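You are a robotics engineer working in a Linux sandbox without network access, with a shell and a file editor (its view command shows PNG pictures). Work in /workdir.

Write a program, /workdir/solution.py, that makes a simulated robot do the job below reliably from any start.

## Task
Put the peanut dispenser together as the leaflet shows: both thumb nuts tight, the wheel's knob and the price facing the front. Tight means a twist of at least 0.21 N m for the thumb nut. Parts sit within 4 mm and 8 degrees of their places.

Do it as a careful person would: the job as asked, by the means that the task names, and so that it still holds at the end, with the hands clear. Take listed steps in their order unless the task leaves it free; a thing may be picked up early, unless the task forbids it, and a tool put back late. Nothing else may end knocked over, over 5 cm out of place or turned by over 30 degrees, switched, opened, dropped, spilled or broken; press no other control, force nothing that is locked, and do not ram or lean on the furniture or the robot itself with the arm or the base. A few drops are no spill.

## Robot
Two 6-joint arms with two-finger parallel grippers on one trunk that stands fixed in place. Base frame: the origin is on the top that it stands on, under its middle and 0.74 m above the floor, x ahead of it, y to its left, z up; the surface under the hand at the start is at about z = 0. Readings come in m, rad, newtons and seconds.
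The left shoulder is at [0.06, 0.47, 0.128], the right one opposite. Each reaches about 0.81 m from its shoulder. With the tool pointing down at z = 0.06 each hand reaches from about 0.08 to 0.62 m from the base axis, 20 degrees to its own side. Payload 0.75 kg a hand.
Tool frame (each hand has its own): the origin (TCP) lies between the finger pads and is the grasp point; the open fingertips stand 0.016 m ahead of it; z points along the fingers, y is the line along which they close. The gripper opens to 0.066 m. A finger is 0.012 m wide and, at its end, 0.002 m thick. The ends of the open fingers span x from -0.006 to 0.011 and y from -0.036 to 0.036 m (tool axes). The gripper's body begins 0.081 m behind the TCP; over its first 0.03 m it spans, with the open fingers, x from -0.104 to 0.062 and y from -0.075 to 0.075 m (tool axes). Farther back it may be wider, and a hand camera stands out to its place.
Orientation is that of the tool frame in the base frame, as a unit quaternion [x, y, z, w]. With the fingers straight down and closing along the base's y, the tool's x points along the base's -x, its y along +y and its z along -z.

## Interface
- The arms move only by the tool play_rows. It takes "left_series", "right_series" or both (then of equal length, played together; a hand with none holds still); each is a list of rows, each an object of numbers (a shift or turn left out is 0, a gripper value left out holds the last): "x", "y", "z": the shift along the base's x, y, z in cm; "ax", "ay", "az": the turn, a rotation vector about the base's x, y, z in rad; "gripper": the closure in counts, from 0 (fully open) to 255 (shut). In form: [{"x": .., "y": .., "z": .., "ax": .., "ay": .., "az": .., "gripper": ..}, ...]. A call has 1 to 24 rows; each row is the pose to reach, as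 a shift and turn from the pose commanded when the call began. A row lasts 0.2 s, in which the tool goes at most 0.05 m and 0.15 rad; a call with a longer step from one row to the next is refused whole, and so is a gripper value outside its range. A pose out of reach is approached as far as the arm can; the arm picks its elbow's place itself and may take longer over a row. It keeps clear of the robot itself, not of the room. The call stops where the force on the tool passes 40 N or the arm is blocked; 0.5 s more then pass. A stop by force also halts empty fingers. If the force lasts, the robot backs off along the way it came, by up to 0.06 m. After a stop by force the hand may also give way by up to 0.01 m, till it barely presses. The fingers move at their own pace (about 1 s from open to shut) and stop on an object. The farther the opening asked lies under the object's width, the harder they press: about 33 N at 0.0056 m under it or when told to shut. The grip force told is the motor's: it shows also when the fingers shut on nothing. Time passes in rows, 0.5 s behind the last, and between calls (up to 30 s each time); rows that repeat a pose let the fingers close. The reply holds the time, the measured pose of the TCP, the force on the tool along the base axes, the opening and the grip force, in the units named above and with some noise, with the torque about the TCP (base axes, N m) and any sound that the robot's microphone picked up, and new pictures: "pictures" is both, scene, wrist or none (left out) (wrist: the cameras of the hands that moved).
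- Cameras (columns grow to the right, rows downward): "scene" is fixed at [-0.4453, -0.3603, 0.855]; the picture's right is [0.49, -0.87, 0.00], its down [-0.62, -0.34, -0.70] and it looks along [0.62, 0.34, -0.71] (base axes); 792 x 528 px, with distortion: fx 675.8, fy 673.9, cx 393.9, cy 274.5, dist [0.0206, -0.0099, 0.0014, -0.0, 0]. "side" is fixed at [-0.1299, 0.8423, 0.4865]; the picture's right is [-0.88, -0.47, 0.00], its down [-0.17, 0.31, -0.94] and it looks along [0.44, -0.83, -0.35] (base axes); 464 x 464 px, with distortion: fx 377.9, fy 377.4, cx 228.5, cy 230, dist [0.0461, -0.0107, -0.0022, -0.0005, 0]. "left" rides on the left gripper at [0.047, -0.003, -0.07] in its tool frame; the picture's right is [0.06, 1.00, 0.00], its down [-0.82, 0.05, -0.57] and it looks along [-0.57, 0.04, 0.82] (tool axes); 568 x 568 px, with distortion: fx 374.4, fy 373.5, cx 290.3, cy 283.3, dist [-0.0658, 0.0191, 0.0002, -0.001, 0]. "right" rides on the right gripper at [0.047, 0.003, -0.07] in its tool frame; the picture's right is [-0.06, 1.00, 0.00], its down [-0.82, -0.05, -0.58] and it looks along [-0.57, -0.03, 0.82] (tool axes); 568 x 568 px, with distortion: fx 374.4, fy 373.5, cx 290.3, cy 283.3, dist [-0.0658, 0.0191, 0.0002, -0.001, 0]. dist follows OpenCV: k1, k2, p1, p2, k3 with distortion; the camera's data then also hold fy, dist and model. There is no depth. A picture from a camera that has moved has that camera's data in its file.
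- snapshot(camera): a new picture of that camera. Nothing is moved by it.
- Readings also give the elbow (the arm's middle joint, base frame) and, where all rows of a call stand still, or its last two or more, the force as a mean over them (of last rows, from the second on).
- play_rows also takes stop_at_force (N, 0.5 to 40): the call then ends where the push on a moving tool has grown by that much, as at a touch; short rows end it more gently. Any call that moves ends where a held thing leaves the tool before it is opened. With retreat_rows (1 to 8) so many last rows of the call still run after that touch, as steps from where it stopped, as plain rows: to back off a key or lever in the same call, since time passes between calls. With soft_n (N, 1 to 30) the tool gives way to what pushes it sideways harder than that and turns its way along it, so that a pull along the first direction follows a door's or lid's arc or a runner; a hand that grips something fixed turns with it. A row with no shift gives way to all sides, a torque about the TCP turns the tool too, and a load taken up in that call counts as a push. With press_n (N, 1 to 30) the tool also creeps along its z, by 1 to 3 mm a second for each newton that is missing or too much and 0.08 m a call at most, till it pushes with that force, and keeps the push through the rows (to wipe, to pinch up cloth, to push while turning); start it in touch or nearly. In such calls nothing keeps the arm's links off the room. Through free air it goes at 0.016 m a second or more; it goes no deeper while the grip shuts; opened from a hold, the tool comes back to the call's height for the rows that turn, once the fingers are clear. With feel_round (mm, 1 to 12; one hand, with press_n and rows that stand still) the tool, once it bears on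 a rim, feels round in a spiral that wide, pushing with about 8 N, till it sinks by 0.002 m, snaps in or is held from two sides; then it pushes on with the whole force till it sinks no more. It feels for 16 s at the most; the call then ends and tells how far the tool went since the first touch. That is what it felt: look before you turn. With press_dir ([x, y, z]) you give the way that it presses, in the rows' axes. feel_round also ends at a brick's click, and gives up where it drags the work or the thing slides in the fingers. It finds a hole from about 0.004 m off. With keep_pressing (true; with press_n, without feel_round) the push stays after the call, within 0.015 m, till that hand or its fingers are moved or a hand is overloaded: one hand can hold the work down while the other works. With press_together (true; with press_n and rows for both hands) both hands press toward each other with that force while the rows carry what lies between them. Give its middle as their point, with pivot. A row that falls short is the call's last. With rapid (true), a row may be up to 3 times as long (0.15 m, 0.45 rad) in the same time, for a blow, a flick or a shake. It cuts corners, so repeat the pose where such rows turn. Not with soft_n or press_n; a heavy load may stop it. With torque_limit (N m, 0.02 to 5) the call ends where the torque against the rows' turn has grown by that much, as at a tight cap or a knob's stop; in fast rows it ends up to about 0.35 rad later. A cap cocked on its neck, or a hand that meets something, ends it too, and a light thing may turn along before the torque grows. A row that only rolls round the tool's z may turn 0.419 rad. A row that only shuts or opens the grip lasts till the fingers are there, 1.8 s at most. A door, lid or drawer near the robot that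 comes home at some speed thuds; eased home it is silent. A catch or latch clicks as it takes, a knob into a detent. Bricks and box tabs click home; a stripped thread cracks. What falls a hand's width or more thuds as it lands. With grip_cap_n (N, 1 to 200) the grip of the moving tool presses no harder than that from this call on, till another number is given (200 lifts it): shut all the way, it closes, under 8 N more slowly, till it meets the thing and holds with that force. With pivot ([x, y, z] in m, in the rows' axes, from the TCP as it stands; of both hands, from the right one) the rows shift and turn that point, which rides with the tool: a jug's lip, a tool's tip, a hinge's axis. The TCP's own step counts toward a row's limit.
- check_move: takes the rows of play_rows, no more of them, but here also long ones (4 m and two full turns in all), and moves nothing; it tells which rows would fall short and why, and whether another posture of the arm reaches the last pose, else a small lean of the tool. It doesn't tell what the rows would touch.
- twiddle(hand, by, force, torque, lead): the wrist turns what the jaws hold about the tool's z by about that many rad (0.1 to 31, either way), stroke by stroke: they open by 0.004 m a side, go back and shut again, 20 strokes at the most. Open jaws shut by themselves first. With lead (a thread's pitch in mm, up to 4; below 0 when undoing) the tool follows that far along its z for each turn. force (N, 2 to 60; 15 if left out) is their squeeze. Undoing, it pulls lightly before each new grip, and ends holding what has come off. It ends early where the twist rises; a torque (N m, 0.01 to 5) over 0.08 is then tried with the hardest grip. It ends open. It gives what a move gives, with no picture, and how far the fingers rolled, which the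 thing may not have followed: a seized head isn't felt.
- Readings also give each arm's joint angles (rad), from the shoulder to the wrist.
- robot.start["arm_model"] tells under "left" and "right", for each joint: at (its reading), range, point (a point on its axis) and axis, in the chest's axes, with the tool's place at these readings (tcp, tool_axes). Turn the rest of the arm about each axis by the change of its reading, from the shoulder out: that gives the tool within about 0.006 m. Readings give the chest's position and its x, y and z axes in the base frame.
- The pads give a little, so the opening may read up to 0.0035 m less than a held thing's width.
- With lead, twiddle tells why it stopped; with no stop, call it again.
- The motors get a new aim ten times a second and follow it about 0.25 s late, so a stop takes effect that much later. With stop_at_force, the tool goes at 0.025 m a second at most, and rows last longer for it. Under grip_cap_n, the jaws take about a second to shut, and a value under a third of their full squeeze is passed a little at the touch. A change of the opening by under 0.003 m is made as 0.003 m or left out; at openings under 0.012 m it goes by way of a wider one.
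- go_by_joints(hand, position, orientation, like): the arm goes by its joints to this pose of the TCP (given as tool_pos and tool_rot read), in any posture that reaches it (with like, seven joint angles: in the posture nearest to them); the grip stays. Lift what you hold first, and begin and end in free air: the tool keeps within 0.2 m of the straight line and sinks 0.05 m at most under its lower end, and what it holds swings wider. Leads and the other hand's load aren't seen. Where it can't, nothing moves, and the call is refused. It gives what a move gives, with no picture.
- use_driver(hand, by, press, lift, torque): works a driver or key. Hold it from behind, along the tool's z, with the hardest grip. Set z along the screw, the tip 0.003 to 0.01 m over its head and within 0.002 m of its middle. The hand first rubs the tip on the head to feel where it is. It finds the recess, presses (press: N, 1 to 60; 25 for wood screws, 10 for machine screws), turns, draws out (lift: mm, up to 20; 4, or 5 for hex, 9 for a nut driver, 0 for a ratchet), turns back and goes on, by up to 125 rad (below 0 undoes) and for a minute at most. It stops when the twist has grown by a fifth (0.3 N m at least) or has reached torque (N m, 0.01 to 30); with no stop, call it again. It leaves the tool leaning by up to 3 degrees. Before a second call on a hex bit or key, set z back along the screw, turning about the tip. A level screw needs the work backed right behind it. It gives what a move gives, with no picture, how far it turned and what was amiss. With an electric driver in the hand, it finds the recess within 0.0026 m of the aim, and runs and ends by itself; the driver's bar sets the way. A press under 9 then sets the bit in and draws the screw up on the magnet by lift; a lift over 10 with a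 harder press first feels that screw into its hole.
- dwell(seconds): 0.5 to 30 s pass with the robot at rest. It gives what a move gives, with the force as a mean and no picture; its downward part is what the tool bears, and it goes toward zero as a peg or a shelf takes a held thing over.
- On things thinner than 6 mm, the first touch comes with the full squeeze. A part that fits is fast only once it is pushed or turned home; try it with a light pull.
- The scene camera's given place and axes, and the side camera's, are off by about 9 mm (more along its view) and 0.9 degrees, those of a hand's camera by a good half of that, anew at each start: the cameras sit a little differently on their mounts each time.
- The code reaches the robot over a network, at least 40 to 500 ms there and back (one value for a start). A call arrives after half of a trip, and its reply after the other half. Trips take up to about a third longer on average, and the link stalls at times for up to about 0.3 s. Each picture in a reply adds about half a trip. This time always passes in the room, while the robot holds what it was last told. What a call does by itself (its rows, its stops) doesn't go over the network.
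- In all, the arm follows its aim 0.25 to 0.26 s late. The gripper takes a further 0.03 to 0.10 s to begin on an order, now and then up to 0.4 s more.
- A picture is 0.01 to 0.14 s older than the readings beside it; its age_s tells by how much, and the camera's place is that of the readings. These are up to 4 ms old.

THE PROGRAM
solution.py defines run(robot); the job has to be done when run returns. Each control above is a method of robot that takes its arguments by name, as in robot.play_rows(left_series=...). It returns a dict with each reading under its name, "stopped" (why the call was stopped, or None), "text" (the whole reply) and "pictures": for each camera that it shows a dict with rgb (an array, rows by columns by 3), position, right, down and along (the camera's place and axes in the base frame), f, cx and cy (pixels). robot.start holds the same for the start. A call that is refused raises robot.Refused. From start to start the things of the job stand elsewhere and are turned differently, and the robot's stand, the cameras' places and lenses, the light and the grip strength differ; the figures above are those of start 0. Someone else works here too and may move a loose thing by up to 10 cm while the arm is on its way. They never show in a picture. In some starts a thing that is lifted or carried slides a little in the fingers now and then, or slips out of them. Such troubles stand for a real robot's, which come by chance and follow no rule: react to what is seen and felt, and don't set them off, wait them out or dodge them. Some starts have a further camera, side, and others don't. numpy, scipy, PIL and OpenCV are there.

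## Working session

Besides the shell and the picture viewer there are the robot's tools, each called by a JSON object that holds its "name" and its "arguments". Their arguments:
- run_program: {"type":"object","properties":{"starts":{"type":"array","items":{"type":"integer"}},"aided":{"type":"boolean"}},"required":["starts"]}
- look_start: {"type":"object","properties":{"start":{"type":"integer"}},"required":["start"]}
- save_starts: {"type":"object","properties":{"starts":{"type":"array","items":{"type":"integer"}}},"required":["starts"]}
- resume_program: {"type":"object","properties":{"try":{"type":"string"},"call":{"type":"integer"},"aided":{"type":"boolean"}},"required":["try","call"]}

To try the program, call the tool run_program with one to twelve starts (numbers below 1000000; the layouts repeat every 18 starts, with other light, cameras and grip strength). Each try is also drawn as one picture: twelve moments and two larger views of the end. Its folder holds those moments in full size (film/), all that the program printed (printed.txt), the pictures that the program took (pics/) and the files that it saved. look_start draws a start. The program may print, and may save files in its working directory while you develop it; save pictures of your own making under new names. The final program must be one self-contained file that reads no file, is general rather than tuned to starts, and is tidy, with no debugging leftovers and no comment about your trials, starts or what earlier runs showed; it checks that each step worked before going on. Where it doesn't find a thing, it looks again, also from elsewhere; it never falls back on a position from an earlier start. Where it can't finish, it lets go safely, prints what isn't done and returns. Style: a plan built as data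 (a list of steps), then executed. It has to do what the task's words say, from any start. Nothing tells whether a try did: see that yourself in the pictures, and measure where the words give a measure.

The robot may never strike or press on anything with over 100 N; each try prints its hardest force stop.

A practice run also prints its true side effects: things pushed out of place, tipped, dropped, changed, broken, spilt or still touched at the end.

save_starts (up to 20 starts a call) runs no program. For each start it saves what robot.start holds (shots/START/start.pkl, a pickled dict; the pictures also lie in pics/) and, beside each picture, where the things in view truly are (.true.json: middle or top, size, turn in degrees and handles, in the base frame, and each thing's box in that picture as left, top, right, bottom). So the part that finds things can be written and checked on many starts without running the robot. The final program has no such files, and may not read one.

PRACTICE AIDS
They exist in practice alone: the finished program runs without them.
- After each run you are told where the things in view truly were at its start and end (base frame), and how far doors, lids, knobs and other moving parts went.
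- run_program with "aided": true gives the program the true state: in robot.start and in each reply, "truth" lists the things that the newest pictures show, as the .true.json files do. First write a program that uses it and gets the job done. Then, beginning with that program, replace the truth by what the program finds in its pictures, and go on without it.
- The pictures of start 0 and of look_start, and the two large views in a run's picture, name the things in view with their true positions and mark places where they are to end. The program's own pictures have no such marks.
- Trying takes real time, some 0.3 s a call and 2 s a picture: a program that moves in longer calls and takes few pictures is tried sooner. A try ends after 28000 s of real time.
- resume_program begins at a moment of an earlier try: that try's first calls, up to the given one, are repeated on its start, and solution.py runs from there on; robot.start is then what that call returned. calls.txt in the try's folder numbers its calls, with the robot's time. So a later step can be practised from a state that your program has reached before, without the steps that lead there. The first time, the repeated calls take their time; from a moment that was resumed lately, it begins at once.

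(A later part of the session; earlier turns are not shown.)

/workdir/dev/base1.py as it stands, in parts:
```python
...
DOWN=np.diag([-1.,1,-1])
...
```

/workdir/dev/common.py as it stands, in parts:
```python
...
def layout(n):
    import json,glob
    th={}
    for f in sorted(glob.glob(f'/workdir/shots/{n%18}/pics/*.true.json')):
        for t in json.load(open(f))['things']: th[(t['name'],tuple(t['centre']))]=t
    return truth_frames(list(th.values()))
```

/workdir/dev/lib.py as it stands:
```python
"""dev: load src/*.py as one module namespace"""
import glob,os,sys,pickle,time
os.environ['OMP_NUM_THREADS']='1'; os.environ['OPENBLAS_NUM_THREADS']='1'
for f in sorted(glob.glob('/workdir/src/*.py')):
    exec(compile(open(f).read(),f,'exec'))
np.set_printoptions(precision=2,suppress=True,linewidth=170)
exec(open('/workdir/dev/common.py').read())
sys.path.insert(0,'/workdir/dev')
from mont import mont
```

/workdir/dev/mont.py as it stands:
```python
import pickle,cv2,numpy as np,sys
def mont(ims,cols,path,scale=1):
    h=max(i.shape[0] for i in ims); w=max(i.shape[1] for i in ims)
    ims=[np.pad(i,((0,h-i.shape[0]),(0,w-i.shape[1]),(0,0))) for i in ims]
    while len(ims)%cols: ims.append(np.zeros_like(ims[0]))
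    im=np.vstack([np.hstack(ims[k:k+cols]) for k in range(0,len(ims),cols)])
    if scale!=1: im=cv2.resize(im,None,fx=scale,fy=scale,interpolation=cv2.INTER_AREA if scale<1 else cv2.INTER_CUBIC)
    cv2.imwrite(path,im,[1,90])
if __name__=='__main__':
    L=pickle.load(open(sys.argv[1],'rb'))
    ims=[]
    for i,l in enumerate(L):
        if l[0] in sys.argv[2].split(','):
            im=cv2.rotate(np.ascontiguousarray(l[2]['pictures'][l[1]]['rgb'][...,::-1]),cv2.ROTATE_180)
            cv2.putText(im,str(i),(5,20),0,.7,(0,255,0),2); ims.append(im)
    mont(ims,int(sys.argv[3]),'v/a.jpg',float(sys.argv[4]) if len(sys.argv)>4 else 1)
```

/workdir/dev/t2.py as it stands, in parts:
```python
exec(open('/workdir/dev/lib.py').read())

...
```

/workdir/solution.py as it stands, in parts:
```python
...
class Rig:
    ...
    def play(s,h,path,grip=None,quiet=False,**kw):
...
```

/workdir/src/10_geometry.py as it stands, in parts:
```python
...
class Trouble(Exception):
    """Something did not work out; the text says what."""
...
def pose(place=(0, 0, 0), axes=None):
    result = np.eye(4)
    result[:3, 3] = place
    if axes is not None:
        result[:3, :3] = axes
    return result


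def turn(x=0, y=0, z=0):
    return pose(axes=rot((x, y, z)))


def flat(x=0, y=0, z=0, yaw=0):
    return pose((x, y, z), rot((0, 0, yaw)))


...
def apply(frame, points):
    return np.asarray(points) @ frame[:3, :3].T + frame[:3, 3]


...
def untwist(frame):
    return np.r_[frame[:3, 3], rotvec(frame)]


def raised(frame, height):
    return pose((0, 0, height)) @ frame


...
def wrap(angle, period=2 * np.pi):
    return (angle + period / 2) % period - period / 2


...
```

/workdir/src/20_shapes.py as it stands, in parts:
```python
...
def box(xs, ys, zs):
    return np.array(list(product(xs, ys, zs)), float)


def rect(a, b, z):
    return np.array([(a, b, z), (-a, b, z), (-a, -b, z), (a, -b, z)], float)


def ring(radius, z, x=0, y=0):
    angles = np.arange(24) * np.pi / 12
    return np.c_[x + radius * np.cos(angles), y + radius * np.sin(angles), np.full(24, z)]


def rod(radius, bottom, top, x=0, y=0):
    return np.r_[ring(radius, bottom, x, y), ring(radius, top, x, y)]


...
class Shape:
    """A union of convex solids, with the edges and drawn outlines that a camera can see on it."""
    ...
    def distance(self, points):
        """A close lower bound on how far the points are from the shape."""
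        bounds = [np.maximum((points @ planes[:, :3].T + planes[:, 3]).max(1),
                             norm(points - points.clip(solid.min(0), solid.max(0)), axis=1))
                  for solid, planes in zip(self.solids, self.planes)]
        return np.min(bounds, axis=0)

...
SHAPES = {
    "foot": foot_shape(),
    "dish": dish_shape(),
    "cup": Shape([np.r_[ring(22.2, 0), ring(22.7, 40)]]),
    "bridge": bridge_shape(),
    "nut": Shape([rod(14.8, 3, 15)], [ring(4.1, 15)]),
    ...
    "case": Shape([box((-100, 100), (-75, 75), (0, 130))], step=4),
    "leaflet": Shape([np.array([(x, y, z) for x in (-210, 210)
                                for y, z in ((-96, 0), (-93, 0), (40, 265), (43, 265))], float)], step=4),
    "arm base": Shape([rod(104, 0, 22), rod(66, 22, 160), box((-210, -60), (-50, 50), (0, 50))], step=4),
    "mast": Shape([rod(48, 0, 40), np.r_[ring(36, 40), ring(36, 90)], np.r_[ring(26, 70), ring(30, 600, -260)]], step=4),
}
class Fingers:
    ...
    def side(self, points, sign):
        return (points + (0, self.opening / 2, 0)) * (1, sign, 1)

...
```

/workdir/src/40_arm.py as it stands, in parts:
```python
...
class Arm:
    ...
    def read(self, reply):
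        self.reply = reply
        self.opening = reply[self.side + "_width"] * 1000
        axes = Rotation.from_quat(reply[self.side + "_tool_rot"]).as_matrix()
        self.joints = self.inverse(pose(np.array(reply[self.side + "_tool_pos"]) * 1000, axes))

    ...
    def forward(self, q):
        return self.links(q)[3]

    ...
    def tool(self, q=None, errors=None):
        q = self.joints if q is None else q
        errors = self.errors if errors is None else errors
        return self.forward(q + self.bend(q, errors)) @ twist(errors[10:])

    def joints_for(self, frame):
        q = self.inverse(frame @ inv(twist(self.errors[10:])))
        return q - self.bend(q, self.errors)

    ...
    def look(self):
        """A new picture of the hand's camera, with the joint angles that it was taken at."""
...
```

View /workdir/v/a.jpg

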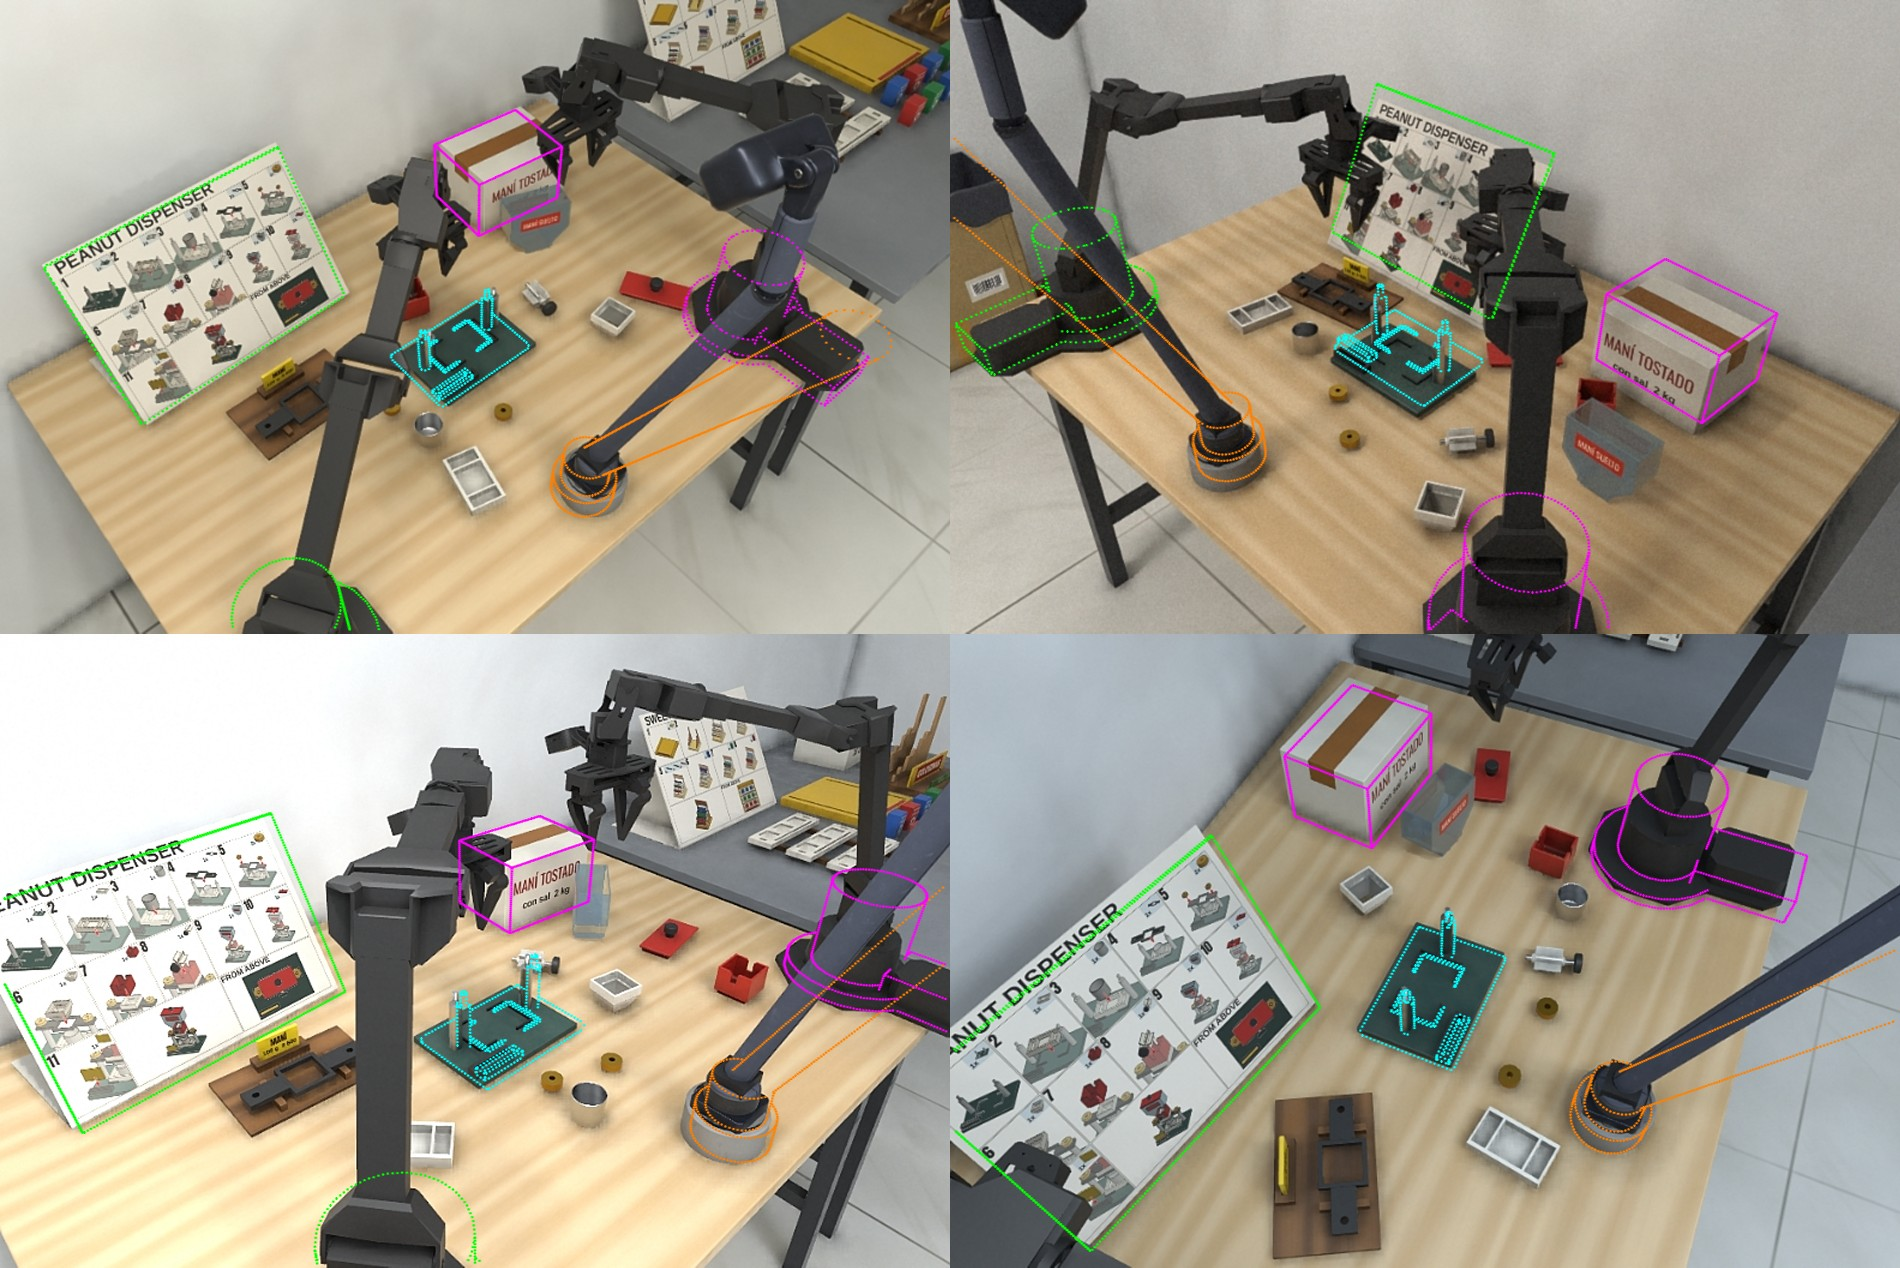

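```bash
cd /workdir && python - <<'E'
s=open('src/20_shapes.py').read()
s=s.replace('''    "leaflet": Shape([np.array([(x, y, z) for x in (-210, 210)
                                for y, z in ((-96, 0), (-93, 0), (40, 265), (43, 265))], float)], step=4),''','''    "leaflet": Shape([np.r_[rect(210, 96, 0), box((-210, 210), (40, 43), [265])]], step=4),''')
s=s.replace("rod(48, 0, 40), np.r_[ring(36, 40), ring(36, 90)], np.r_[ring(26, 70), ring(30, 600, -260)]","rod(51, 0, 42), rod(38, 42, 85), np.r_[ring(26, 70), ring(30, 600, -150)]")
open('src/20_shapes.py','w').write(s)
E
cat > src/50_plan.py <<'E'
# ---------------------------------------------------------------- the plan

@dataclass
class Hold:
    """A way to pinch a part: where, across which width, and along which headings the fingers close."""
    point: tuple
    width: float
    headings: tuple = (0, 180)
    tilts: tuple = (0, -10, 10, -20, 20, -30, 30, -40, 40)
    cost: float = 0.0


ALL_ROUND = tuple(range(0, 360, 30))
HOLDS = {
    "dish": [Hold((0, 0, 12), 58)],
    "cup": [Hold((0, 0, 30), 45, ALL_ROUND)],
    "bridge": [Hold((0, 0, 5), 60)],
    "nut": [Hold((0, 0, 11), 30, ALL_ROUND, (0,))],
    "spout": [Hold((0, 0, 36), 56, (0, 90, 180, 270))],
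    "housing": [Hold((0, 0, 34), 56, (90, 270)), Hold((0, 0, 23), 56, cost=0.3)],
    "wheel": [Hold((0, -43.2, 17.2), 28.6, (90, 270))],
    "hopper": [Hold((0, 0, 92), 56)],
    "lid": [Hold((0, 0, 27), 22.8, ALL_ROUND)],
    "plate": [Hold((0, 0, 32), 6), Hold((0, 0, 32), 60, (90, 270), cost=0.5)],
}
SYMMETRY = {"dish": 2, "cup": 12, "bridge": 2, "nut": 12, "spout": 4, "housing": 2, "hopper": 2, "lid": 2}


@dataclass
class Step:
    """One step of the leaflet. `seat` is the part's place in the frame of the foot, whose front is -y.

    The part is guided by its `host` over the last `depth` of its way down.
    """
    text: str
    name: str
    seat: tuple
    host: str
    depth: float
    torque: float = 0.0

    @property
    def kind(self):
        return self.name.split()[-1]


PLAN = [
    Step("set the dish between the foot's brackets", "dish", (0, 10, 14), "foot", 4.5),
    Step("stand the cup in the dish", "cup", (0, 10, 17), "dish", 15),
    Step("lay the bridge on the posts", "bridge", (0, 10, 88), "foot", 20),
    Step("tighten the left thumb nut", "left nut", (-70, 10, 96), "foot", 12, torque=0.35),
    Step("tighten the right thumb nut", "right nut", (70, 10, 96), "foot", 12, torque=0.35),
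    Step("hang the spout in the bridge", "spout", (0, 10, 70), "bridge", 26),
    Step("set the housing in the spout", "housing", (0, 10, 104), "spout", 8),
    Step("lay the wheel in the notches, knob to the front", "wheel", (0, 10, 120.8), "housing", 35),
    Step("set the hopper in the housing", "hopper", (0, 10, 146), "housing", 8),
    Step("put the lid on the hopper", "lid", (0, 10, 247), "hopper", 7),
    Step("stand the price plate in its slot, price to the front", "plate", (-62, -54, 14), "foot", 11.4),
]


E
cat > src/60_world.py <<'E'
# ---------------------------------------------------------------- the bench and the ways across it

PINCH = np.array([2.5, 0, 10])


@dataclass(eq=False)
class Thing:
    kind: str
    frame: np.ndarray

    @property
    def shape(self):
        return SHAPES[self.kind]

    @property
    def top(self):
        return apply(self.frame, self.shape.cloud)[:, 2].max()


@dataclass
class Grasp:
    """How an arm takes a part to a goal. `grip` is the tool's pose in the part's frame."""
    arm: Arm
    hold: Hold
    grip: np.ndarray
    goal: np.ndarray
    cost: float

    @property
    def opening(self):
        return min(OPEN, self.hold.width + 26)

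    @property
    def parting(self):
        return min(OPEN, self.hold.width + 12)


class Bench:
    """Where the things are, and which poses and ways keep clear of them."""

    def __init__(self, arms):
        self.arms = arms
        self.things = [Thing("mast", pose())] + [Thing("arm base", flat(*arm.shoulder[:2])) for arm in arms]

    def gap(self, spheres, ignore=()):
        """The least distance, up to 40, between the spheres and the table or a thing on it."""
        least = min(40, (spheres[:, 2] - spheres[:, 3]).min())
        for thing in self.things:
            if thing not in ignore:
                local = apply(inv(thing.frame), spheres[:, :3])
                near = norm(local - local.clip(thing.shape.low, thing.shape.high), axis=1) - spheres[:, 3] < least
                if near.any():
                    least = min(least, (thing.shape.distance(local[near]) - spheres[near, 3]).min())
        return least

    def room(self, arm, frames, opening, load=None, ignore=()):
        """The least gap that the arm and its load leave at these tool poses."""
        spheres = [arm.spheres(frame, opening) for frame in frames]
        if load is not None:
            spheres += [np.pad(apply(frame, load), ((0, 0), (0, 1))) for frame in frames]
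        return self.gap(np.concatenate(spheres), ignore)

    def route(self, arm, goal):
        """Joint angles that lead the arm to the joint angles `goal`, with as little detour as is safe."""
        load = arm.load and apply(arm.load.frame, arm.load.shape.cloud)

        def room(joints):
            return self.room(arm, [arm.tool(q) for q in joints], arm.opening, load)

        def detours(q):
            frame = arm.tool(q)
            inward = np.r_[(arm.shoulder - frame[:3, 3])[:2], 0]
            shifts = [inward / norm(inward) * back + (0, 0, up) for back in (0, 70, 180) for up in (0, 40, 90, 160, 260)]
            shifted = [arm.joints_for(pose(s) @ frame) for s in shifts if arm.ease(pose(s) @ frame) > 0]
            return [q] + shifted + [q - (0, lift, 0, 0, 0, 0) for lift in (0.12, 0.3, 0.55) if q[1] - lift > LOWEST[1]]

        def length(way):
            return norm(np.diff(way, axis=0) * (450, 450, 350, 60, 100, 30), axis=1).sum()

        def clear(a, b, margin):
            return room(np.linspace(a, b, 2 + int(length([a, b]) / 20))) > margin

        start = arm.joints
        for wanted in (22, 8):
            margin = min(wanted, room([start]) - 2, room([goal]) - 2)
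            firsts = [q for q in detours(start) if clear(start, q, margin)]
            lasts = [q for q in detours(goal) if clear(q, goal, margin)]
            for way in sorted(([start, a, b, goal] for a in firsts for b in lasts), key=length):
                if clear(way[1], way[2], margin):
                    return way[1:]
        raise Trouble(f"the {arm.side} arm has no clear way")

    def grasps(self, thing, goal, depth, holds, symmetry):
        """The grasps that take the thing from where it lies to the goal, best first."""
        found = []
        for arm, hold in product(self.arms, holds):
            for heading_, tilt in product(hold.headings, hold.tilts):
                pinch = PINCH * (len(hold.tilts) > 1, 1, 1)
                grip = flat(*hold.point, heading_ * DEG) @ DOWN @ turn(y=tilt * DEG) @ pose(-pinch)
                ease = min(arm.ease(raised(thing.frame @ grip, z)) for z in (0, 65))
                for k in range(symmetry if ease > 0 else 0):
                    seat = goal @ flat(yaw=2 * np.pi * k / symmetry)
                    least = min(ease, *(arm.ease(raised(seat @ grip, z)) for z in (0, depth + 25)))
                    if least > 0:
                        found.append(Grasp(arm, hold, grip, seat, hold.cost + abs(tilt) / 30 + 5 * max(0, 0.15 - least)))
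        fitting = []
        for grasp in sorted(found, key=lambda g: g.cost):
            if len(fitting) >= 4 and grasp.cost > min(g.cost for g in fitting):
                break
            seated = Thing(thing.kind, grasp.goal)
            taking = [raised(thing.frame @ grasp.grip, z) for z in (0, 20, 40, 65)]
            placing = [raised(grasp.goal @ grasp.grip, z) for z in (0, 20, 40, 65)]
            body = [grasp.arm.spheres(frame, grasp.opening)[24:] for frame in taking[:1] + placing[:1]]
            least = min(self.room(grasp.arm, taking, grasp.opening, ignore=[thing]),
                        self.room(grasp.arm, placing, grasp.parting, ignore=[thing]),
                        self.gap(body[0]) - 4, self.gap(body[1], [thing]) - 4)
            if least > 0.5:
                grasp.cost += max(0, 8 - least) / 6
                fitting.append(grasp)
        return sorted(fitting, key=lambda g: g.cost)


E
cat > dev/t3.py <<'E'
exec(open('/workdir/dev/lib.py').read())
class R: pass
robot=R(); robot.start=pickle.load(open('shots/0/start.pkl','rb'))
arms=[Arm(robot,s) for s in('left','right')]
for n in range(18):
    TR=layout(n); TR.setdefault('foot',flat(280,-80,0,-np.pi/2)); b=Bench(arms)
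    th={k:Thing(k.split()[0],f) for k,f in TR.items()}; b.things+=th.values(); nuts=[th['nut 1'],th['nut 2']]
    out=[]; t=time.time()
    for st in PLAN:
        goal=TR['foot']@flat(*st.seat); c=nuts if st.kind=='nut' else [th[st.kind]]
        res=[(b.grasps(x,goal,st.depth,HOLDS[st.kind],SYMMETRY.get(st.kind,1)),x) for x in c]
        g,x=min(res,key=lambda r:r[0][0].cost if r[0] else 99)
        if st.kind=='nut': nuts.remove(x)
        x.frame=goal
        if g:
            g=g[0]; tl=np.degrees(np.arcsin(g.grip[2,0])); out.append('%s:%s%d%+d/%.1f'%(st.kind[:3],g.arm.side[0].upper(),HOLDS[st.kind].index(g.hold),round(tl),g.cost))
        else: out.append(st.kind+':NONE')
    print(n,' '.join(out),'%.0fs'%(time.time()-t))
E
python dev/t3.py
```

```text
0 dis:L0+10/0.7 cup:R0+0/0.0 bri:L0-20/0.7 nut:L0+0/0.5 nut:R0+0/0.5 spo:R0+10/0.8 hou:R0+0/0.0 whe:R0+20/0.9 hop:R0+0/0.0 lid:R0+10/0.3 pla:L0+30/1.1 3s
1 dis:L0+10/0.7 cup:R0+0/0.0 bri:L0-10/0.3 nut:L0+0/0.5 nut:R0+0/0.5 spo:R0+0/0.4 hou:R0+0/0.0 whe:R0+0/1.2 hop:R0-20/0.7 lid:R0+20/0.7 pla:L0+30/1.1 2s
2 dis:L0+10/0.7 cup:R0+0/0.0 bri:L0-20/0.7 nut:R0+0/0.5 nut:R0+0/0.5 spo:R0+0/0.4 hou:R0+0/0.0 whe:R0-20/0.7 hop:R0+0/0.0 lid:R0-10/0.3 pla:L0+30/1.1 3s
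3 dis:L0+10/0.7 cup:R0+0/0.0 bri:L0-20/0.7 nut:L0+0/0.5 nut:R0+0/0.5 spo:R0+0/0.4 hou:R0+0/0.0 whe:R0-20/0.7 hop:R0+0/0.0 lid:R0-10/0.3 pla:L0+30/1.1 3s
4 dis:L0+10/0.7 cup:R0+0/0.0 bri:L0-20/0.7 nut:L0+0/0.5 nut:R0+0/0.5 spo:R0+0/0.4 hou:R0+0/0.0 whe:R0-20/0.7 hop:R0+0/0.0 lid:R0-10/0.3 pla:L0+30/1.1 3s
5 dis:L0+10/0.7 cup:L0+0/0.1 bri:L0-10/0.3 nut:L0+0/0.5 nut:R0+0/0.5 spo:R0+0/0.4 hou:R0+10/0.3 whe:R0-20/0.7 hop:R0-20/0.7 lid:R0-20/0.7 pla:L0+30/1.1 2s
6 dis:L0+10/0.7 cup:R0+0/0.0 bri:L0-20/0.7 nut:L0+0/0.5 nut:R0+0/0.5 spo:R0+0/0.4 hou:R0+0/0.0 whe:R0-10/0.7 hop:R0+0/0.0 lid:R0-10/0.3 pla:L0+30/1.1 3s
7 dis:L0+10/0.7 cup:R0+0/0.0 bri:L0-10/0.3 nut:L0+0/0.5 nut:R0+0/0.5 spo:R0+0/0.4 hou:R0+0/0.0 whe:R0+20/0.7 hop:R0+20/0.7 lid:R0+20/0.7 pla:L0+30/1.1 2s
8 dis:L0+10/0.7 cup:L0+0/0.0 bri:L0+0/0.0 nut:L0+0/0.5 nut:R0+0/0.5 spo:R0+0/0.8 hou:R0+0/0.0 whe:R0-20/0.7 hop:R0-10/0.3 lid:R0-20/0.7 pla:L0+30/1.1 2s
9 dis:L0+10/0.7 cup:L0+0/0.1 bri:L0-10/0.3 nut:L0+0/0.5 nut:NONE spo:R0+0/0.4 hou:R0-20/0.7 whe:R0+20/0.7 hop:R0-20/0.7 lid:R0+20/0.7 pla:L0+30/1.1 1s
10 dis:L0+10/0.7 cup:R0+10/0.3 bri:L0-10/0.3 nut:L0+0/0.5 nut:R0+0/0.5 spo:R0+0/0.4 hou:R0+0/0.0 whe:R0+20/0.7 hop:R0-20/0.7 lid:R0+20/0.7 pla:L0+30/1.1 2s
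11 dish:NONE cup:L0+20/0.7 bri:L0+20/0.7 nut:R0+0/0.5 nut:R0+0/0.5 spo:R0+0/0.4 hou:R0+0/0.0 whe:R0-30/1.0 hop:R0+0/0.1 lid:R0+10/0.3 pla:L0+30/1.1 2s
12 dis:L0+10/0.7 cup:R0+0/0.0 bri:L0-20/0.7 nut:L0+0/0.5 nut:R0+0/0.5 spo:R0+0/0.4 hou:R0+0/0.0 whe:R0-20/0.7 hop:R0+0/0.0 lid:R0-10/0.3 pla:L0+30/1.1 3s
13 dis:L0+10/0.7 cup:L0+0/0.0 bri:L0+0/0.0 nut:L0+0/0.5 nut:L0+0/0.5 spo:L0+20/1.2 hou:R1+20/1.0 wheel:NONE hop:R0-40/1.3 lid:R0-40/1.3 pla:L0+30/1.1 3s
14 dis:L0+10/0.7 cup:R0+0/0.0 bri:L0-20/0.7 nut:L0+0/0.5 nut:R0+0/0.5 spo:R0+0/0.4 hou:R0+0/0.1 wheel:NONE hop:R0+0/0.0 lid:R0-10/0.3 pla:L0+30/1.1 3s
15 dis:L0+10/0.7 cup:R0+0/0.0 bri:L0-10/0.3 nut:L0+0/0.5 nut:R0+0/0.5 spo:R0+0/0.4 hou:R0+0/0.0 whe:R0+0/1.7 hop:R0+20/0.7 lid:R0+20/0.7 pla:L0+30/1.1 2s
16 dis:L0+10/0.7 cup:R0+0/0.0 bri:L0-20/0.7 nut:L0+0/0.5 nut:R0+0/0.5 spo:R0+0/0.4 hou:R0+0/0.0 whe:R0-20/0.7 hop:R0+0/0.0 lid:R0-10/0.3 pla:L0+30/1.3 3s
17 dis:L0+10/0.7 cup:R0+0/0.0 bri:L0-20/0.7 nut:L0+0/0.5 nut:R0+0/0.5 spo:R0+0/0.4 hou:R0+0/0.0 whe:R0-20/0.7 hop:R0+0/0.0 lid:R0+10/0.3 pla:L0+30/1.1 3s
```

```bash
cd /workdir && df -h . | tail -1 && python - <<'E'
s=open('src/60_world.py').read()
s=s.replace('''    def grasps(self,''','''    def travel(self, arm, frame, pace=0.8):
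        for aim in self.route(arm, arm.joints_for(frame)):
            if norm(aim - arm.aim) > 0.02:
                arm.play([aim], pace)

    def viewpoints(self, arm, spot, distance, slant=0, side=0):
        """Tool poses from which the camera sees the spot past the fingers, best first.

        The line of sight should lean by `slant` degrees, and run `side` degrees off the arm's own way.
        """
        outward = np.arctan2(*(spot - arm.shoulder)[1::-1])
        sight = arm.stated_mount[:3, 3] + distance * np.array([-np.sin(22 * DEG), 0, np.cos(22 * DEG)])
        choices = sorted(product(range(-165, 166, 15), range(-20, 61, 5)),
                         key=lambda c: abs(c[0] - side) + 3 * abs(c[1] - slant))
        for bearing, leaning in choices:
            frame = flat(*spot, outward + bearing * DEG) @ DOWN @ turn(y=(22 - leaning) * DEG) @ pose(-sight)
            if arm.ease(frame) > 0.03 and self.room(arm, [frame], OPEN) > 25:
                yield frame

    def grasps(self,''')
open('src/60_world.py','w').write(s)
E
cat > dev/build.py <<'E'
"""dev: python dev/build.py [wrapper.py]   (no wrapper: the final build, #dev lines dropped)"""
import glob,sys
src=''.join(open(f).read() for f in sorted(glob.glob('/workdir/src/*.py')))
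if len(sys.argv)>1:
    src+='\n'+open('/workdir/dev/common.py').read()+'\n'+open('/workdir/dev/wrap.py').read()+'\n'+open(sys.argv[1]).read()
else:
    src=''.join(l for l in src.splitlines(True) if not l.rstrip().endswith('#dev')).rstrip()+'\n'
compile(src,'solution.py','exec')
open('/workdir/solution.py','w').write(src); print(len(src.splitlines()),'lines')
E
cat > dev/wrap.py <<'E'
import pickle,time
np.set_printoptions(precision=2,suppress=True,linewidth=170)
class Proxy:
    """logs every call"""
    def __init__(s,r): s.r=r; s.start=r.start; s.n=0; s.log=[(0,'start',{},s.strip(r.start))]; s.notes=[]; s.t0=time.time(); s.t=0; s.truth=r.start.get('truth')
    def strip(s,rep):
        rep=dict(rep); rep['pictures']={k:{a:b for a,b in v.items() if a!='rgb'} for k,v in (rep.get('pictures') or {}).items()}; return rep
    def __getattr__(s,name):
        f=getattr(s.r,name)
        if not callable(f): return f
        def g(**kw):
            rep=f(**kw); s.n+=1; s.log.append((s.n,name,kw,s.strip(rep))); s.t=rep.get('time_s',s.t)
            for v in (rep.get('pictures') or {}).values(): v['call']=s.n
            if rep.get('truth'): s.truth=rep['truth']
            return rep
        return g
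    def save(s): pickle.dump((s.log,s.notes),open('log.pkl','wb'))
PROXY=None
def dbg(*a):
    line='[%d %.0fs] '%(PROXY.n,PROXY.t)+' '.join(('%.2f'%x if isinstance(x,float) else str(x)) for x in a)
    open('dbg.txt','a').write(line+'\n')
def mmdeg(T): return untwist(T)/[1,1,1,DEG,DEG,DEG]
E
cat > dev/w_survey.py <<'E'
def run(robot):
    global PROXY
    robot=PROXY=Proxy(robot)
    try:
        arms=[Arm(robot,s) for s in('left','right')]; b=Bench(arms)
        b.things.append(Thing('unknown',pose())); SHAPES['unknown']=Shape([box((-100,700),(-700,700),(0,270))],step=100)
        PARK=np.array([0,-0.5,1.75,0,1.8,0])
        for a in arms:
            p=PARK.copy(); p[0]=a.joints[0]; a.play([p,PARK],0.8); dbg(a.side,a.tool()[:3,3])
        for a,ys in zip(arms,((210,0),(0,-210,-420))):
            for i,y in enumerate(ys):
                for x in (110,290,460)[::(-1)**i]:
                    f=next(b.viewpoints(a,np.array([x,y,0.]),440))
                    b.travel(a,f); p=a.look(); dbg(a.side,x,y,np.degrees(a.joints),a.tool()[:3,3],p is not None)
            a.play(b.route(a,PARK),0.8)
    finally: robot.save()
E
cat > dev/t4.py <<'E'
exec(open('/workdir/dev/lib.py').read())
class R: pass
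robot=R(); robot.start=pickle.load(open('shots/0/start.pkl','rb'))
arms=[Arm(robot,s) for s in('left','right')]; b=Bench(arms)
b.things.append(Thing('unknown',pose())); SHAPES['unknown']=Shape([box((-100,700),(-700,700),(0,270))],step=100)
PARK=np.array([0,-0.5,1.75,0,1.8,0]); print(arms[0].forward(PARK))
for a,ys in zip(arms,((210,0),(0,-210,-420))):
  a.joints=PARK
  for y in ys:
    for x in (110,290,460):
        t=time.time(); f=next(b.viewpoints(a,np.array([x,y,0.]),440)); r=b.route(a,a.joints_for(f)); a.joints=r[-1]
        c=f@a.stated_mount; print(a.side,x,y,np.degrees(a.joints).round(),f[:3,3].round(),c[:3,3].round(),c[:3,2],'%.2fs'%(time.time()-t))
E
python dev/t4.py
```

```text
/dev/vda        252G  1.7G   80G   3% /
[[ -1.     0.     0.09 271.89]
 [  0.     1.     0.   470.1 ]
 [ -0.09   0.    -1.   315.67]
 [  0.     0.     0.     1.  ]]
left 110 210 [-75. -22.  89.   3. 120.  20.] [118. 285. 350.] [118. 324. 425.] [ 0.   -0.47 -0.88] 0.03s
left 290 210 [-48.  -8.  75.   0. 119.   0.] [242. 268. 350.] [215. 295. 425.] [ 0.34 -0.33 -0.88] 0.02s
left 460 210 [-33.   9.  56.   0. 117.   0.] [373. 270. 342.] [334. 292. 413.] [ 0.48 -0.27 -0.84] 0.03s
left 110 0 [-84.   8.  57.   0. 117.   0.] [101. 105. 342.] [ 94. 150. 413.] [ 0.09 -0.54 -0.84] 0.04s
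left 290 0 [-64.   8.  60.  -0. 109.   0.] [233. 122. 331.] [208. 167. 399.] [ 0.3  -0.54 -0.79] 0.04s
left 460 0 [-49.  19.  47.  -0. 106.   0.] [356. 126. 318.] [317. 168. 381.] [ 0.47 -0.5  -0.73] 0.05s
right 110 0 [ 83.   8.  57.  -0. 117.  -1.] [ 102. -105.  342.] [  94. -150.  413.] [ 0.09  0.54 -0.84] 0.04s
right 290 0 [ 63.   8.  60.   0. 109.  -0.] [ 234. -122.  332.] [ 208. -167.  399.] [ 0.3   0.54 -0.79] 0.04s
right 460 0 [ 49.  19.  47.   0. 106.  -0.] [ 357. -126.  319.] [ 317. -168.  381.] [ 0.47  0.5  -0.73] 0.05s
right 110 -210 [ 82. -23.  89.   2. 120.  19.] [  80. -279.  350.] [  60. -312.  425.] [ 0.24  0.41 -0.88] 0.04s
right 290 -210 [ 48.  -8.  75.  -0. 120.  -1.] [ 243. -268.  350.] [ 215. -295.  425.] [ 0.34  0.33 -0.88] 0.02s
right 460 -210 [ 33.   9.  56.  -0. 117.  -1.] [ 374. -270.  342.] [ 334. -292.  413.] [ 0.48  0.27 -0.84] 0.03s
right 110 -420 [ -29.  -44.  103.   -2.  120. -135.] [ 140. -521.  342.] [ 149. -565.  413.] [-0.11  0.54 -0.84] 0.04s
right 290 -420 [ 11. -36.  99.  -0. 119.  -1.] [ 188. -446.  342.] [ 143. -452.  413.] [ 0.54  0.08 -0.84] 0.02s
right 460 -420 [  6.  -7.  75.  -0. 113.  -1.] [ 356. -436.  342.] [ 311. -439.  413.] [ 0.55  0.03 -0.84] 0.03s
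```

```bash
cd /workdir && python dev/build.py dev/w_survey.py
```

```text
912 lines
```

{"name": "run_program", "arguments": {"starts": [0,1,3,5,7,9], "aided": true}}

```text
start 0: the program ran to its end; ended at 71 s after 47 calls; force stops 0; side effects: none; picture: runs/006_start0/film.png
truly, at the start (base frame, m): catch dish middle [0.112, 0.116, 0.009], turned -136.0 degrees; measuring cup middle [0.151, -0.255, 0.02], turned 17.0 degrees; dispenser bridge middle [0.286, 0.174, 0.022], turned -92.0 degrees; price plate middle [0.356, 0.171, 0.03], turned -92.0 degrees; dispenser spout middle [0.509, -0.112, 0.021], turned 99.0 degrees; wheel housing middle [0.038, -0.282, 0.025], turned -108.0 degrees; paddle wheel middle [0.297, -0.225, 0.017], turned 101.0 degrees; clear hopper middle [0.386, -0.381, 0.054], turned 68.0 degrees; hopper lid middle [0.213, -0.414, 0.017], turned -53.0 degrees; thumb nut middle [0.119, -0.015, 0.008], turned 30.0 degrees; thumb nut middle [0.138, -0.18, 0.008], turned 104.0 degrees; dispenser foot middle [0.28, -0.08, 0.054], turned -90.0 degrees; drying board middle [0.308, 0.173, 0.009], turned -92.0 degrees; dispenser leaflet middle [0.553, 0.233, 0.133], turned -109.0 degrees; peanut case middle [0.555, -0.41, 0.065], turned -95.0 degrees
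truly, at the end (base frame, m): catch dish middle [0.112, 0.116, 0.009], turned -136.0 degrees; measuring cup middle [0.151, -0.255, 0.02], turned 17.0 degrees; dispenser bridge middle [0.286, 0.174, 0.022], turned -92.0 degrees; price plate middle [0.356, 0.171, 0.03], turned -92.0 degrees; dispenser spout middle [0.509, -0.112, 0.021], turned 99.0 degrees; wheel housing middle [0.038, -0.282, 0.025], turned -108.0 degrees; paddle wheel middle [0.297, -0.225, 0.017], turned 101.0 degrees; clear hopper middle [0.386, -0.381, 0.054], turned 68.0 degrees; hopper lid middle [0.213, -0.414, 0.017], turned -53.0 degrees; thumb nut middle [0.119, -0.015, 0.008], turned 30.0 degrees; thumb nut middle [0.138, -0.18, 0.008], turned 104.0 degrees; peanut case middle [0.555, -0.41, 0.065], turned -95.0 degrees; dispenser leaflet middle [0.553, 0.233, 0.133], turned -109.0 degrees; drying board middle [0.308, 0.173, 0.009], turned -92.0 degrees

start 1: the program ran to its end; ended at 60 s after 48 calls; force stops 0; side effects: none; picture: runs/006_start1/film.png
truly, at the start (base frame, m): catch dish middle [0.179, 0.127, 0.009], turned -137.0 degrees; measuring cup middle [0.219, -0.208, 0.02], turned 114.0 degrees; dispenser bridge middle [0.379, 0.223, 0.022], turned -112.0 degrees; price plate middle [0.443, 0.196, 0.03], turned -112.0 degrees; dispenser spout middle [0.141, -0.214, 0.021], turned -86.0 degrees; wheel housing middle [0.269, -0.385, 0.025], turned 130.0 degrees; paddle wheel middle [0.312, -0.212, 0.017], turned 157.0 degrees; clear hopper middle [0.468, -0.127, 0.054], turned 90.0 degrees; hopper lid middle [0.42, -0.344, 0.017], turned -142.0 degrees; thumb nut middle [0.184, 0.022, 0.008], turned -22.0 degrees; thumb nut middle [0.2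, -0.074, 0.008], turned 35.0 degrees; dispenser foot middle [0.33, -0.03, 0.054], turned -90.0 degrees; drying board middle [0.4, 0.214, 0.009], turned -112.0 degrees; peanut case middle [0.605, -0.36, 0.065], turned -95.0 degrees
truly, at the end (base frame, m): catch dish middle [0.179, 0.127, 0.009], turned -137.0 degrees; measuring cup middle [0.219, -0.208, 0.02], turned 114.0 degrees; dispenser bridge middle [0.379, 0.223, 0.022], turned -112.0 degrees; price plate middle [0.443, 0.196, 0.03], turned -112.0 degrees; dispenser spout middle [0.141, -0.214, 0.021], turned -86.0 degrees; wheel housing middle [0.269, -0.385, 0.025], turned 130.0 degrees; paddle wheel middle [0.312, -0.212, 0.017], turned 157.0 degrees; clear hopper middle [0.468, -0.127, 0.054], turned 90.0 degrees; hopper lid middle [0.42, -0.344, 0.017], turned -142.0 degrees; thumb nut middle [0.184, 0.022, 0.008], turned -22.0 degrees; thumb nut middle [0.2, -0.074, 0.008], turned 35.0 degrees; drying board middle [0.4, 0.214, 0.009], turned -112.0 degrees; peanut case middle [0.605, -0.36, 0.065], turned -95.0 degrees

start 3: the program ran to its end; ended at 47 s after 39 calls; force stops 0; side effects: none; picture: runs/006_start3/film.png
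truly, at the start (base frame, m): catch dish middle [0.088, 0.106, 0.009], turned -54.0 degrees; measuring cup middle [0.021, -0.231, 0.02], turned -41.0 degrees; dispenser bridge middle [0.27, 0.176, 0.022], turned -83.0 degrees; price plate middle [0.339, 0.185, 0.03], turned -83.0 degrees; dispenser spout middle [0.368, -0.265, 0.021], turned -107.0 degrees; wheel housing middle [0.48, -0.188, 0.025], turned -117.0 degrees; paddle wheel middle [0.266, -0.253, 0.017], turned 43.0 degrees; clear hopper middle [0.393, -0.417, 0.054], turned -89.0 degrees; hopper lid middle [0.228, -0.388, 0.017], turned -59.0 degrees; thumb nut middle [0.111, -0.007, 0.008], turned -45.0 degrees; thumb nut middle [0.113, -0.144, 0.008], turned 13.0 degrees; dispenser leaflet middle [0.528, 0.246, 0.133], turned -77.0 degrees; peanut case middle [0.555, -0.41, 0.065], turned -95.0 degrees; drying board middle [0.292, 0.179, 0.009], turned -83.0 degrees
truly, at the end (base frame, m): catch dish middle [0.088, 0.106, 0.009], turned -54.0 degrees; measuring cup middle [0.021, -0.231, 0.02], turned -41.0 degrees; dispenser bridge middle [0.27, 0.176, 0.022], turned -83.0 degrees; price plate middle [0.339, 0.185, 0.03], turned -83.0 degrees; dispenser spout middle [0.368, -0.265, 0.021], turned -107.0 degrees; wheel housing middle [0.48, -0.188, 0.025], turned -117.0 degrees; paddle wheel middle [0.266, -0.253, 0.017], turned 43.0 degrees; clear hopper middle [0.393, -0.417, 0.054], turned -89.0 degrees; hopper lid middle [0.228, -0.388, 0.017], turned -59.0 degrees; thumb nut middle [0.111, -0.007, 0.008], turned -45.0 degrees; thumb nut middle [0.113, -0.144, 0.008], turned 13.0 degrees; peanut case middle [0.555, -0.41, 0.065], turned -95.0 degrees; dispenser leaflet middle [0.528,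 0.246, 0.133], turned -77.0 degrees; drying board middle [0.292, 0.179, 0.009], turned -83.0 degrees

start 5: the program ran to its end; ended at 75 s after 49 calls; force stops 0; side effects: none; picture: runs/006_start5/film.png
truly, at the start (base frame, m): catch dish middle [0.264, 0.258, 0.009], turned 171.0 degrees; measuring cup middle [0.261, 0.13, 0.02], turned 178.0 degrees; dispenser bridge middle [0.385, 0.203, 0.022], turned -84.0 degrees; price plate middle [0.454, 0.211, 0.03], turned -84.0 degrees; dispenser spout middle [0.136, -0.289, 0.021], turned 27.0 degrees; wheel housing middle [0.455, -0.318, 0.025], turned -148.0 degrees; paddle wheel middle [0.265, -0.224, 0.017], turned 51.0 degrees; clear hopper middle [0.345, -0.412, 0.054], turned -94.0 degrees; hopper lid middle [0.495, -0.152, 0.017], turned -45.0 degrees; thumb nut middle [0.213, -0.003, 0.008], turned -2.0 degrees; thumb nut middle [0.154, -0.093, 0.008], turned 176.0 degrees; dispenser foot middle [0.33, -0.03, 0.054], turned -90.0 degrees; drying board middle [0.407, 0.205, 0.009], turned -84.0 degrees; dispenser leaflet middle [0.605, 0.148, 0.133], turned -91.0 degrees; peanut case middle [0.605, -0.36, 0.065], turned -95.0 degrees
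truly, at the end (base frame, m): catch dish middle [0.264, 0.258, 0.009], turned 171.0 degrees; measuring cup middle [0.261, 0.13, 0.02], turned 178.0 degrees; dispenser bridge middle [0.385, 0.203, 0.022], turned -84.0 degrees; price plate middle [0.454, 0.211, 0.03], turned -84.0 degrees; dispenser spout middle [0.136, -0.289, 0.021], turned 27.0 degrees; wheel housing middle [0.455, -0.318, 0.025], turned -148.0 degrees; paddle wheel middle [0.265, -0.224, 0.017], turned 51.0 degrees; clear hopper middle [0.345, -0.412, 0.054], turned -94.0 degrees; hopper lid middle [0.495, -0.152, 0.017], turned -45.0 degrees; thumb nut middle [0.213, -0.003, 0.008], turned -2.0 degrees; thumb nut middle [0.154, -0.093, 0.008], turned 176.0 degrees; peanut case middle [0.605, -0.36, 0.065], turned -95.0 degrees; drying board middle [0.407, 0.205, 0.009], turned -84.0 degrees

start 7: the program ran to its end; ended at 68 s after 47 calls; force stops 0; side effects: none; picture: runs/006_start7/film.png
truly, at the start (base frame, m): catch dish middle [0.133, 0.092, 0.009], turned -10.0 degrees; measuring cup middle [0.224, -0.201, 0.02], turned -163.0 degrees; dispenser bridge middle [0.33, 0.195, 0.022], turned -93.0 degrees; price plate middle [0.4, 0.192, 0.03], turned -93.0 degrees; dispenser spout middle [0.198, -0.28, 0.021], turned 98.0 degrees; wheel housing middle [0.472, -0.418, 0.025], turned -84.0 degrees; paddle wheel middle [0.382, -0.188, 0.017], turned -75.0 degrees; clear hopper middle [0.491, -0.159, 0.054], turned -106.0 degrees; hopper lid middle [0.37, -0.328, 0.017], turned 70.0 degrees; thumb nut middle [0.18, 0.004, 0.008], turned -20.0 degrees; thumb nut middle [0.201, -0.092, 0.008], turned -107.0 degrees; dispenser foot middle [0.33, -0.03,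 0.054], turned -90.0 degrees; drying board middle [0.352, 0.194, 0.009], turned -93.0 degrees; peanut case middle [0.605, -0.36, 0.065], turned -95.0 degrees; dispenser leaflet middle [0.571, 0.193, 0.133], turned -85.0 degrees
truly, at the end (base frame, m): catch dish middle [0.133, 0.092, 0.009], turned -10.0 degrees; measuring cup middle [0.224, -0.201, 0.02], turned -163.0 degrees; dispenser bridge middle [0.33, 0.195, 0.022], turned -93.0 degrees; price plate middle [0.4, 0.192, 0.03], turned -93.0 degrees; dispenser spout middle [0.198, -0.28, 0.021], turned 98.0 degrees; wheel housing middle [0.472, -0.418, 0.025], turned -84.0 degrees; paddle wheel middle [0.382, -0.188, 0.017], turned -75.0 degrees; clear hopper middle [0.491, -0.159, 0.054], turned -106.0 degrees; hopper lid middle [0.37, -0.328, 0.017], turned 70.0 degrees; thumb nut middle [0.18, 0.004, 0.008], turned -20.0 degrees; thumb nut middle [0.201, -0.092, 0.008], turned -107.0 degrees; drying board middle [0.352, 0.194, 0.009], turned -93.0 degrees; peanut case middle [0.605, -0.36, 0.065], turned -95.0 degrees

start 9: the program ran to its end; ended at 77 s after 47 calls; force stops 0; side effects: none; picture: runs/006_start9/film.png
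truly, at the start (base frame, m): catch dish middle [0.125, 0.131, 0.009], turned 166.0 degrees; measuring cup middle [0.235, 0.13, 0.02], turned 118.0 degrees; dispenser bridge middle [0.411, 0.249, 0.022], turned -88.0 degrees; price plate middle [0.481, 0.251, 0.03], turned -88.0 degrees; dispenser spout middle [0.205, -0.26, 0.021], turned -170.0 degrees; wheel housing middle [0.476, -0.019, 0.025], turned -18.0 degrees; paddle wheel middle [0.334, -0.205, 0.017], turned -100.0 degrees; clear hopper middle [0.457, -0.307, 0.054], turned -110.0 degrees; hopper lid middle [0.21, -0.38, 0.017], turned -152.0 degrees; thumb nut middle [0.318, 0.142, 0.008], turned -159.0 degrees; thumb nut middle [0.19, 0.011, 0.008], turned 17.0 degrees; dispenser foot middle [0.33, -0.03, 0.054], turned -90.0 degrees; drying board middle [0.433, 0.25, 0.009], turned -88.0 degrees; peanut case middle [0.605, -0.36, 0.065], turned -95.0 degrees; dispenser leaflet middle [0.663, 0.257, 0.133], turned -87.0 degrees
truly, at the end (base frame, m): catch dish middle [0.125, 0.131, 0.009], turned 166.0 degrees; measuring cup middle [0.235, 0.13, 0.02], turned 118.0 degrees; dispenser bridge middle [0.411, 0.249, 0.022], turned -88.0 degrees; price plate middle [0.481, 0.251, 0.03], turned -88.0 degrees; dispenser spout middle [0.205, -0.26, 0.021], turned -170.0 degrees; wheel housing middle [0.476, -0.019, 0.025], turned -18.0 degrees; paddle wheel middle [0.334, -0.205, 0.017], turned -100.0 degrees; clear hopper middle [0.457, -0.307, 0.054], turned -110.0 degrees; hopper lid middle [0.21, -0.38, 0.017], turned -152.0 degrees; thumb nut middle [0.318, 0.142, 0.008], turned -159.0 degrees; thumb nut middle [0.19, 0.011, 0.008], turned 17.0 degrees; drying board middle [0.433, 0.25, 0.009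], turned -88.0 degrees; peanut case middle [0.605, -0.36, 0.065], turned -95.0 degrees
```

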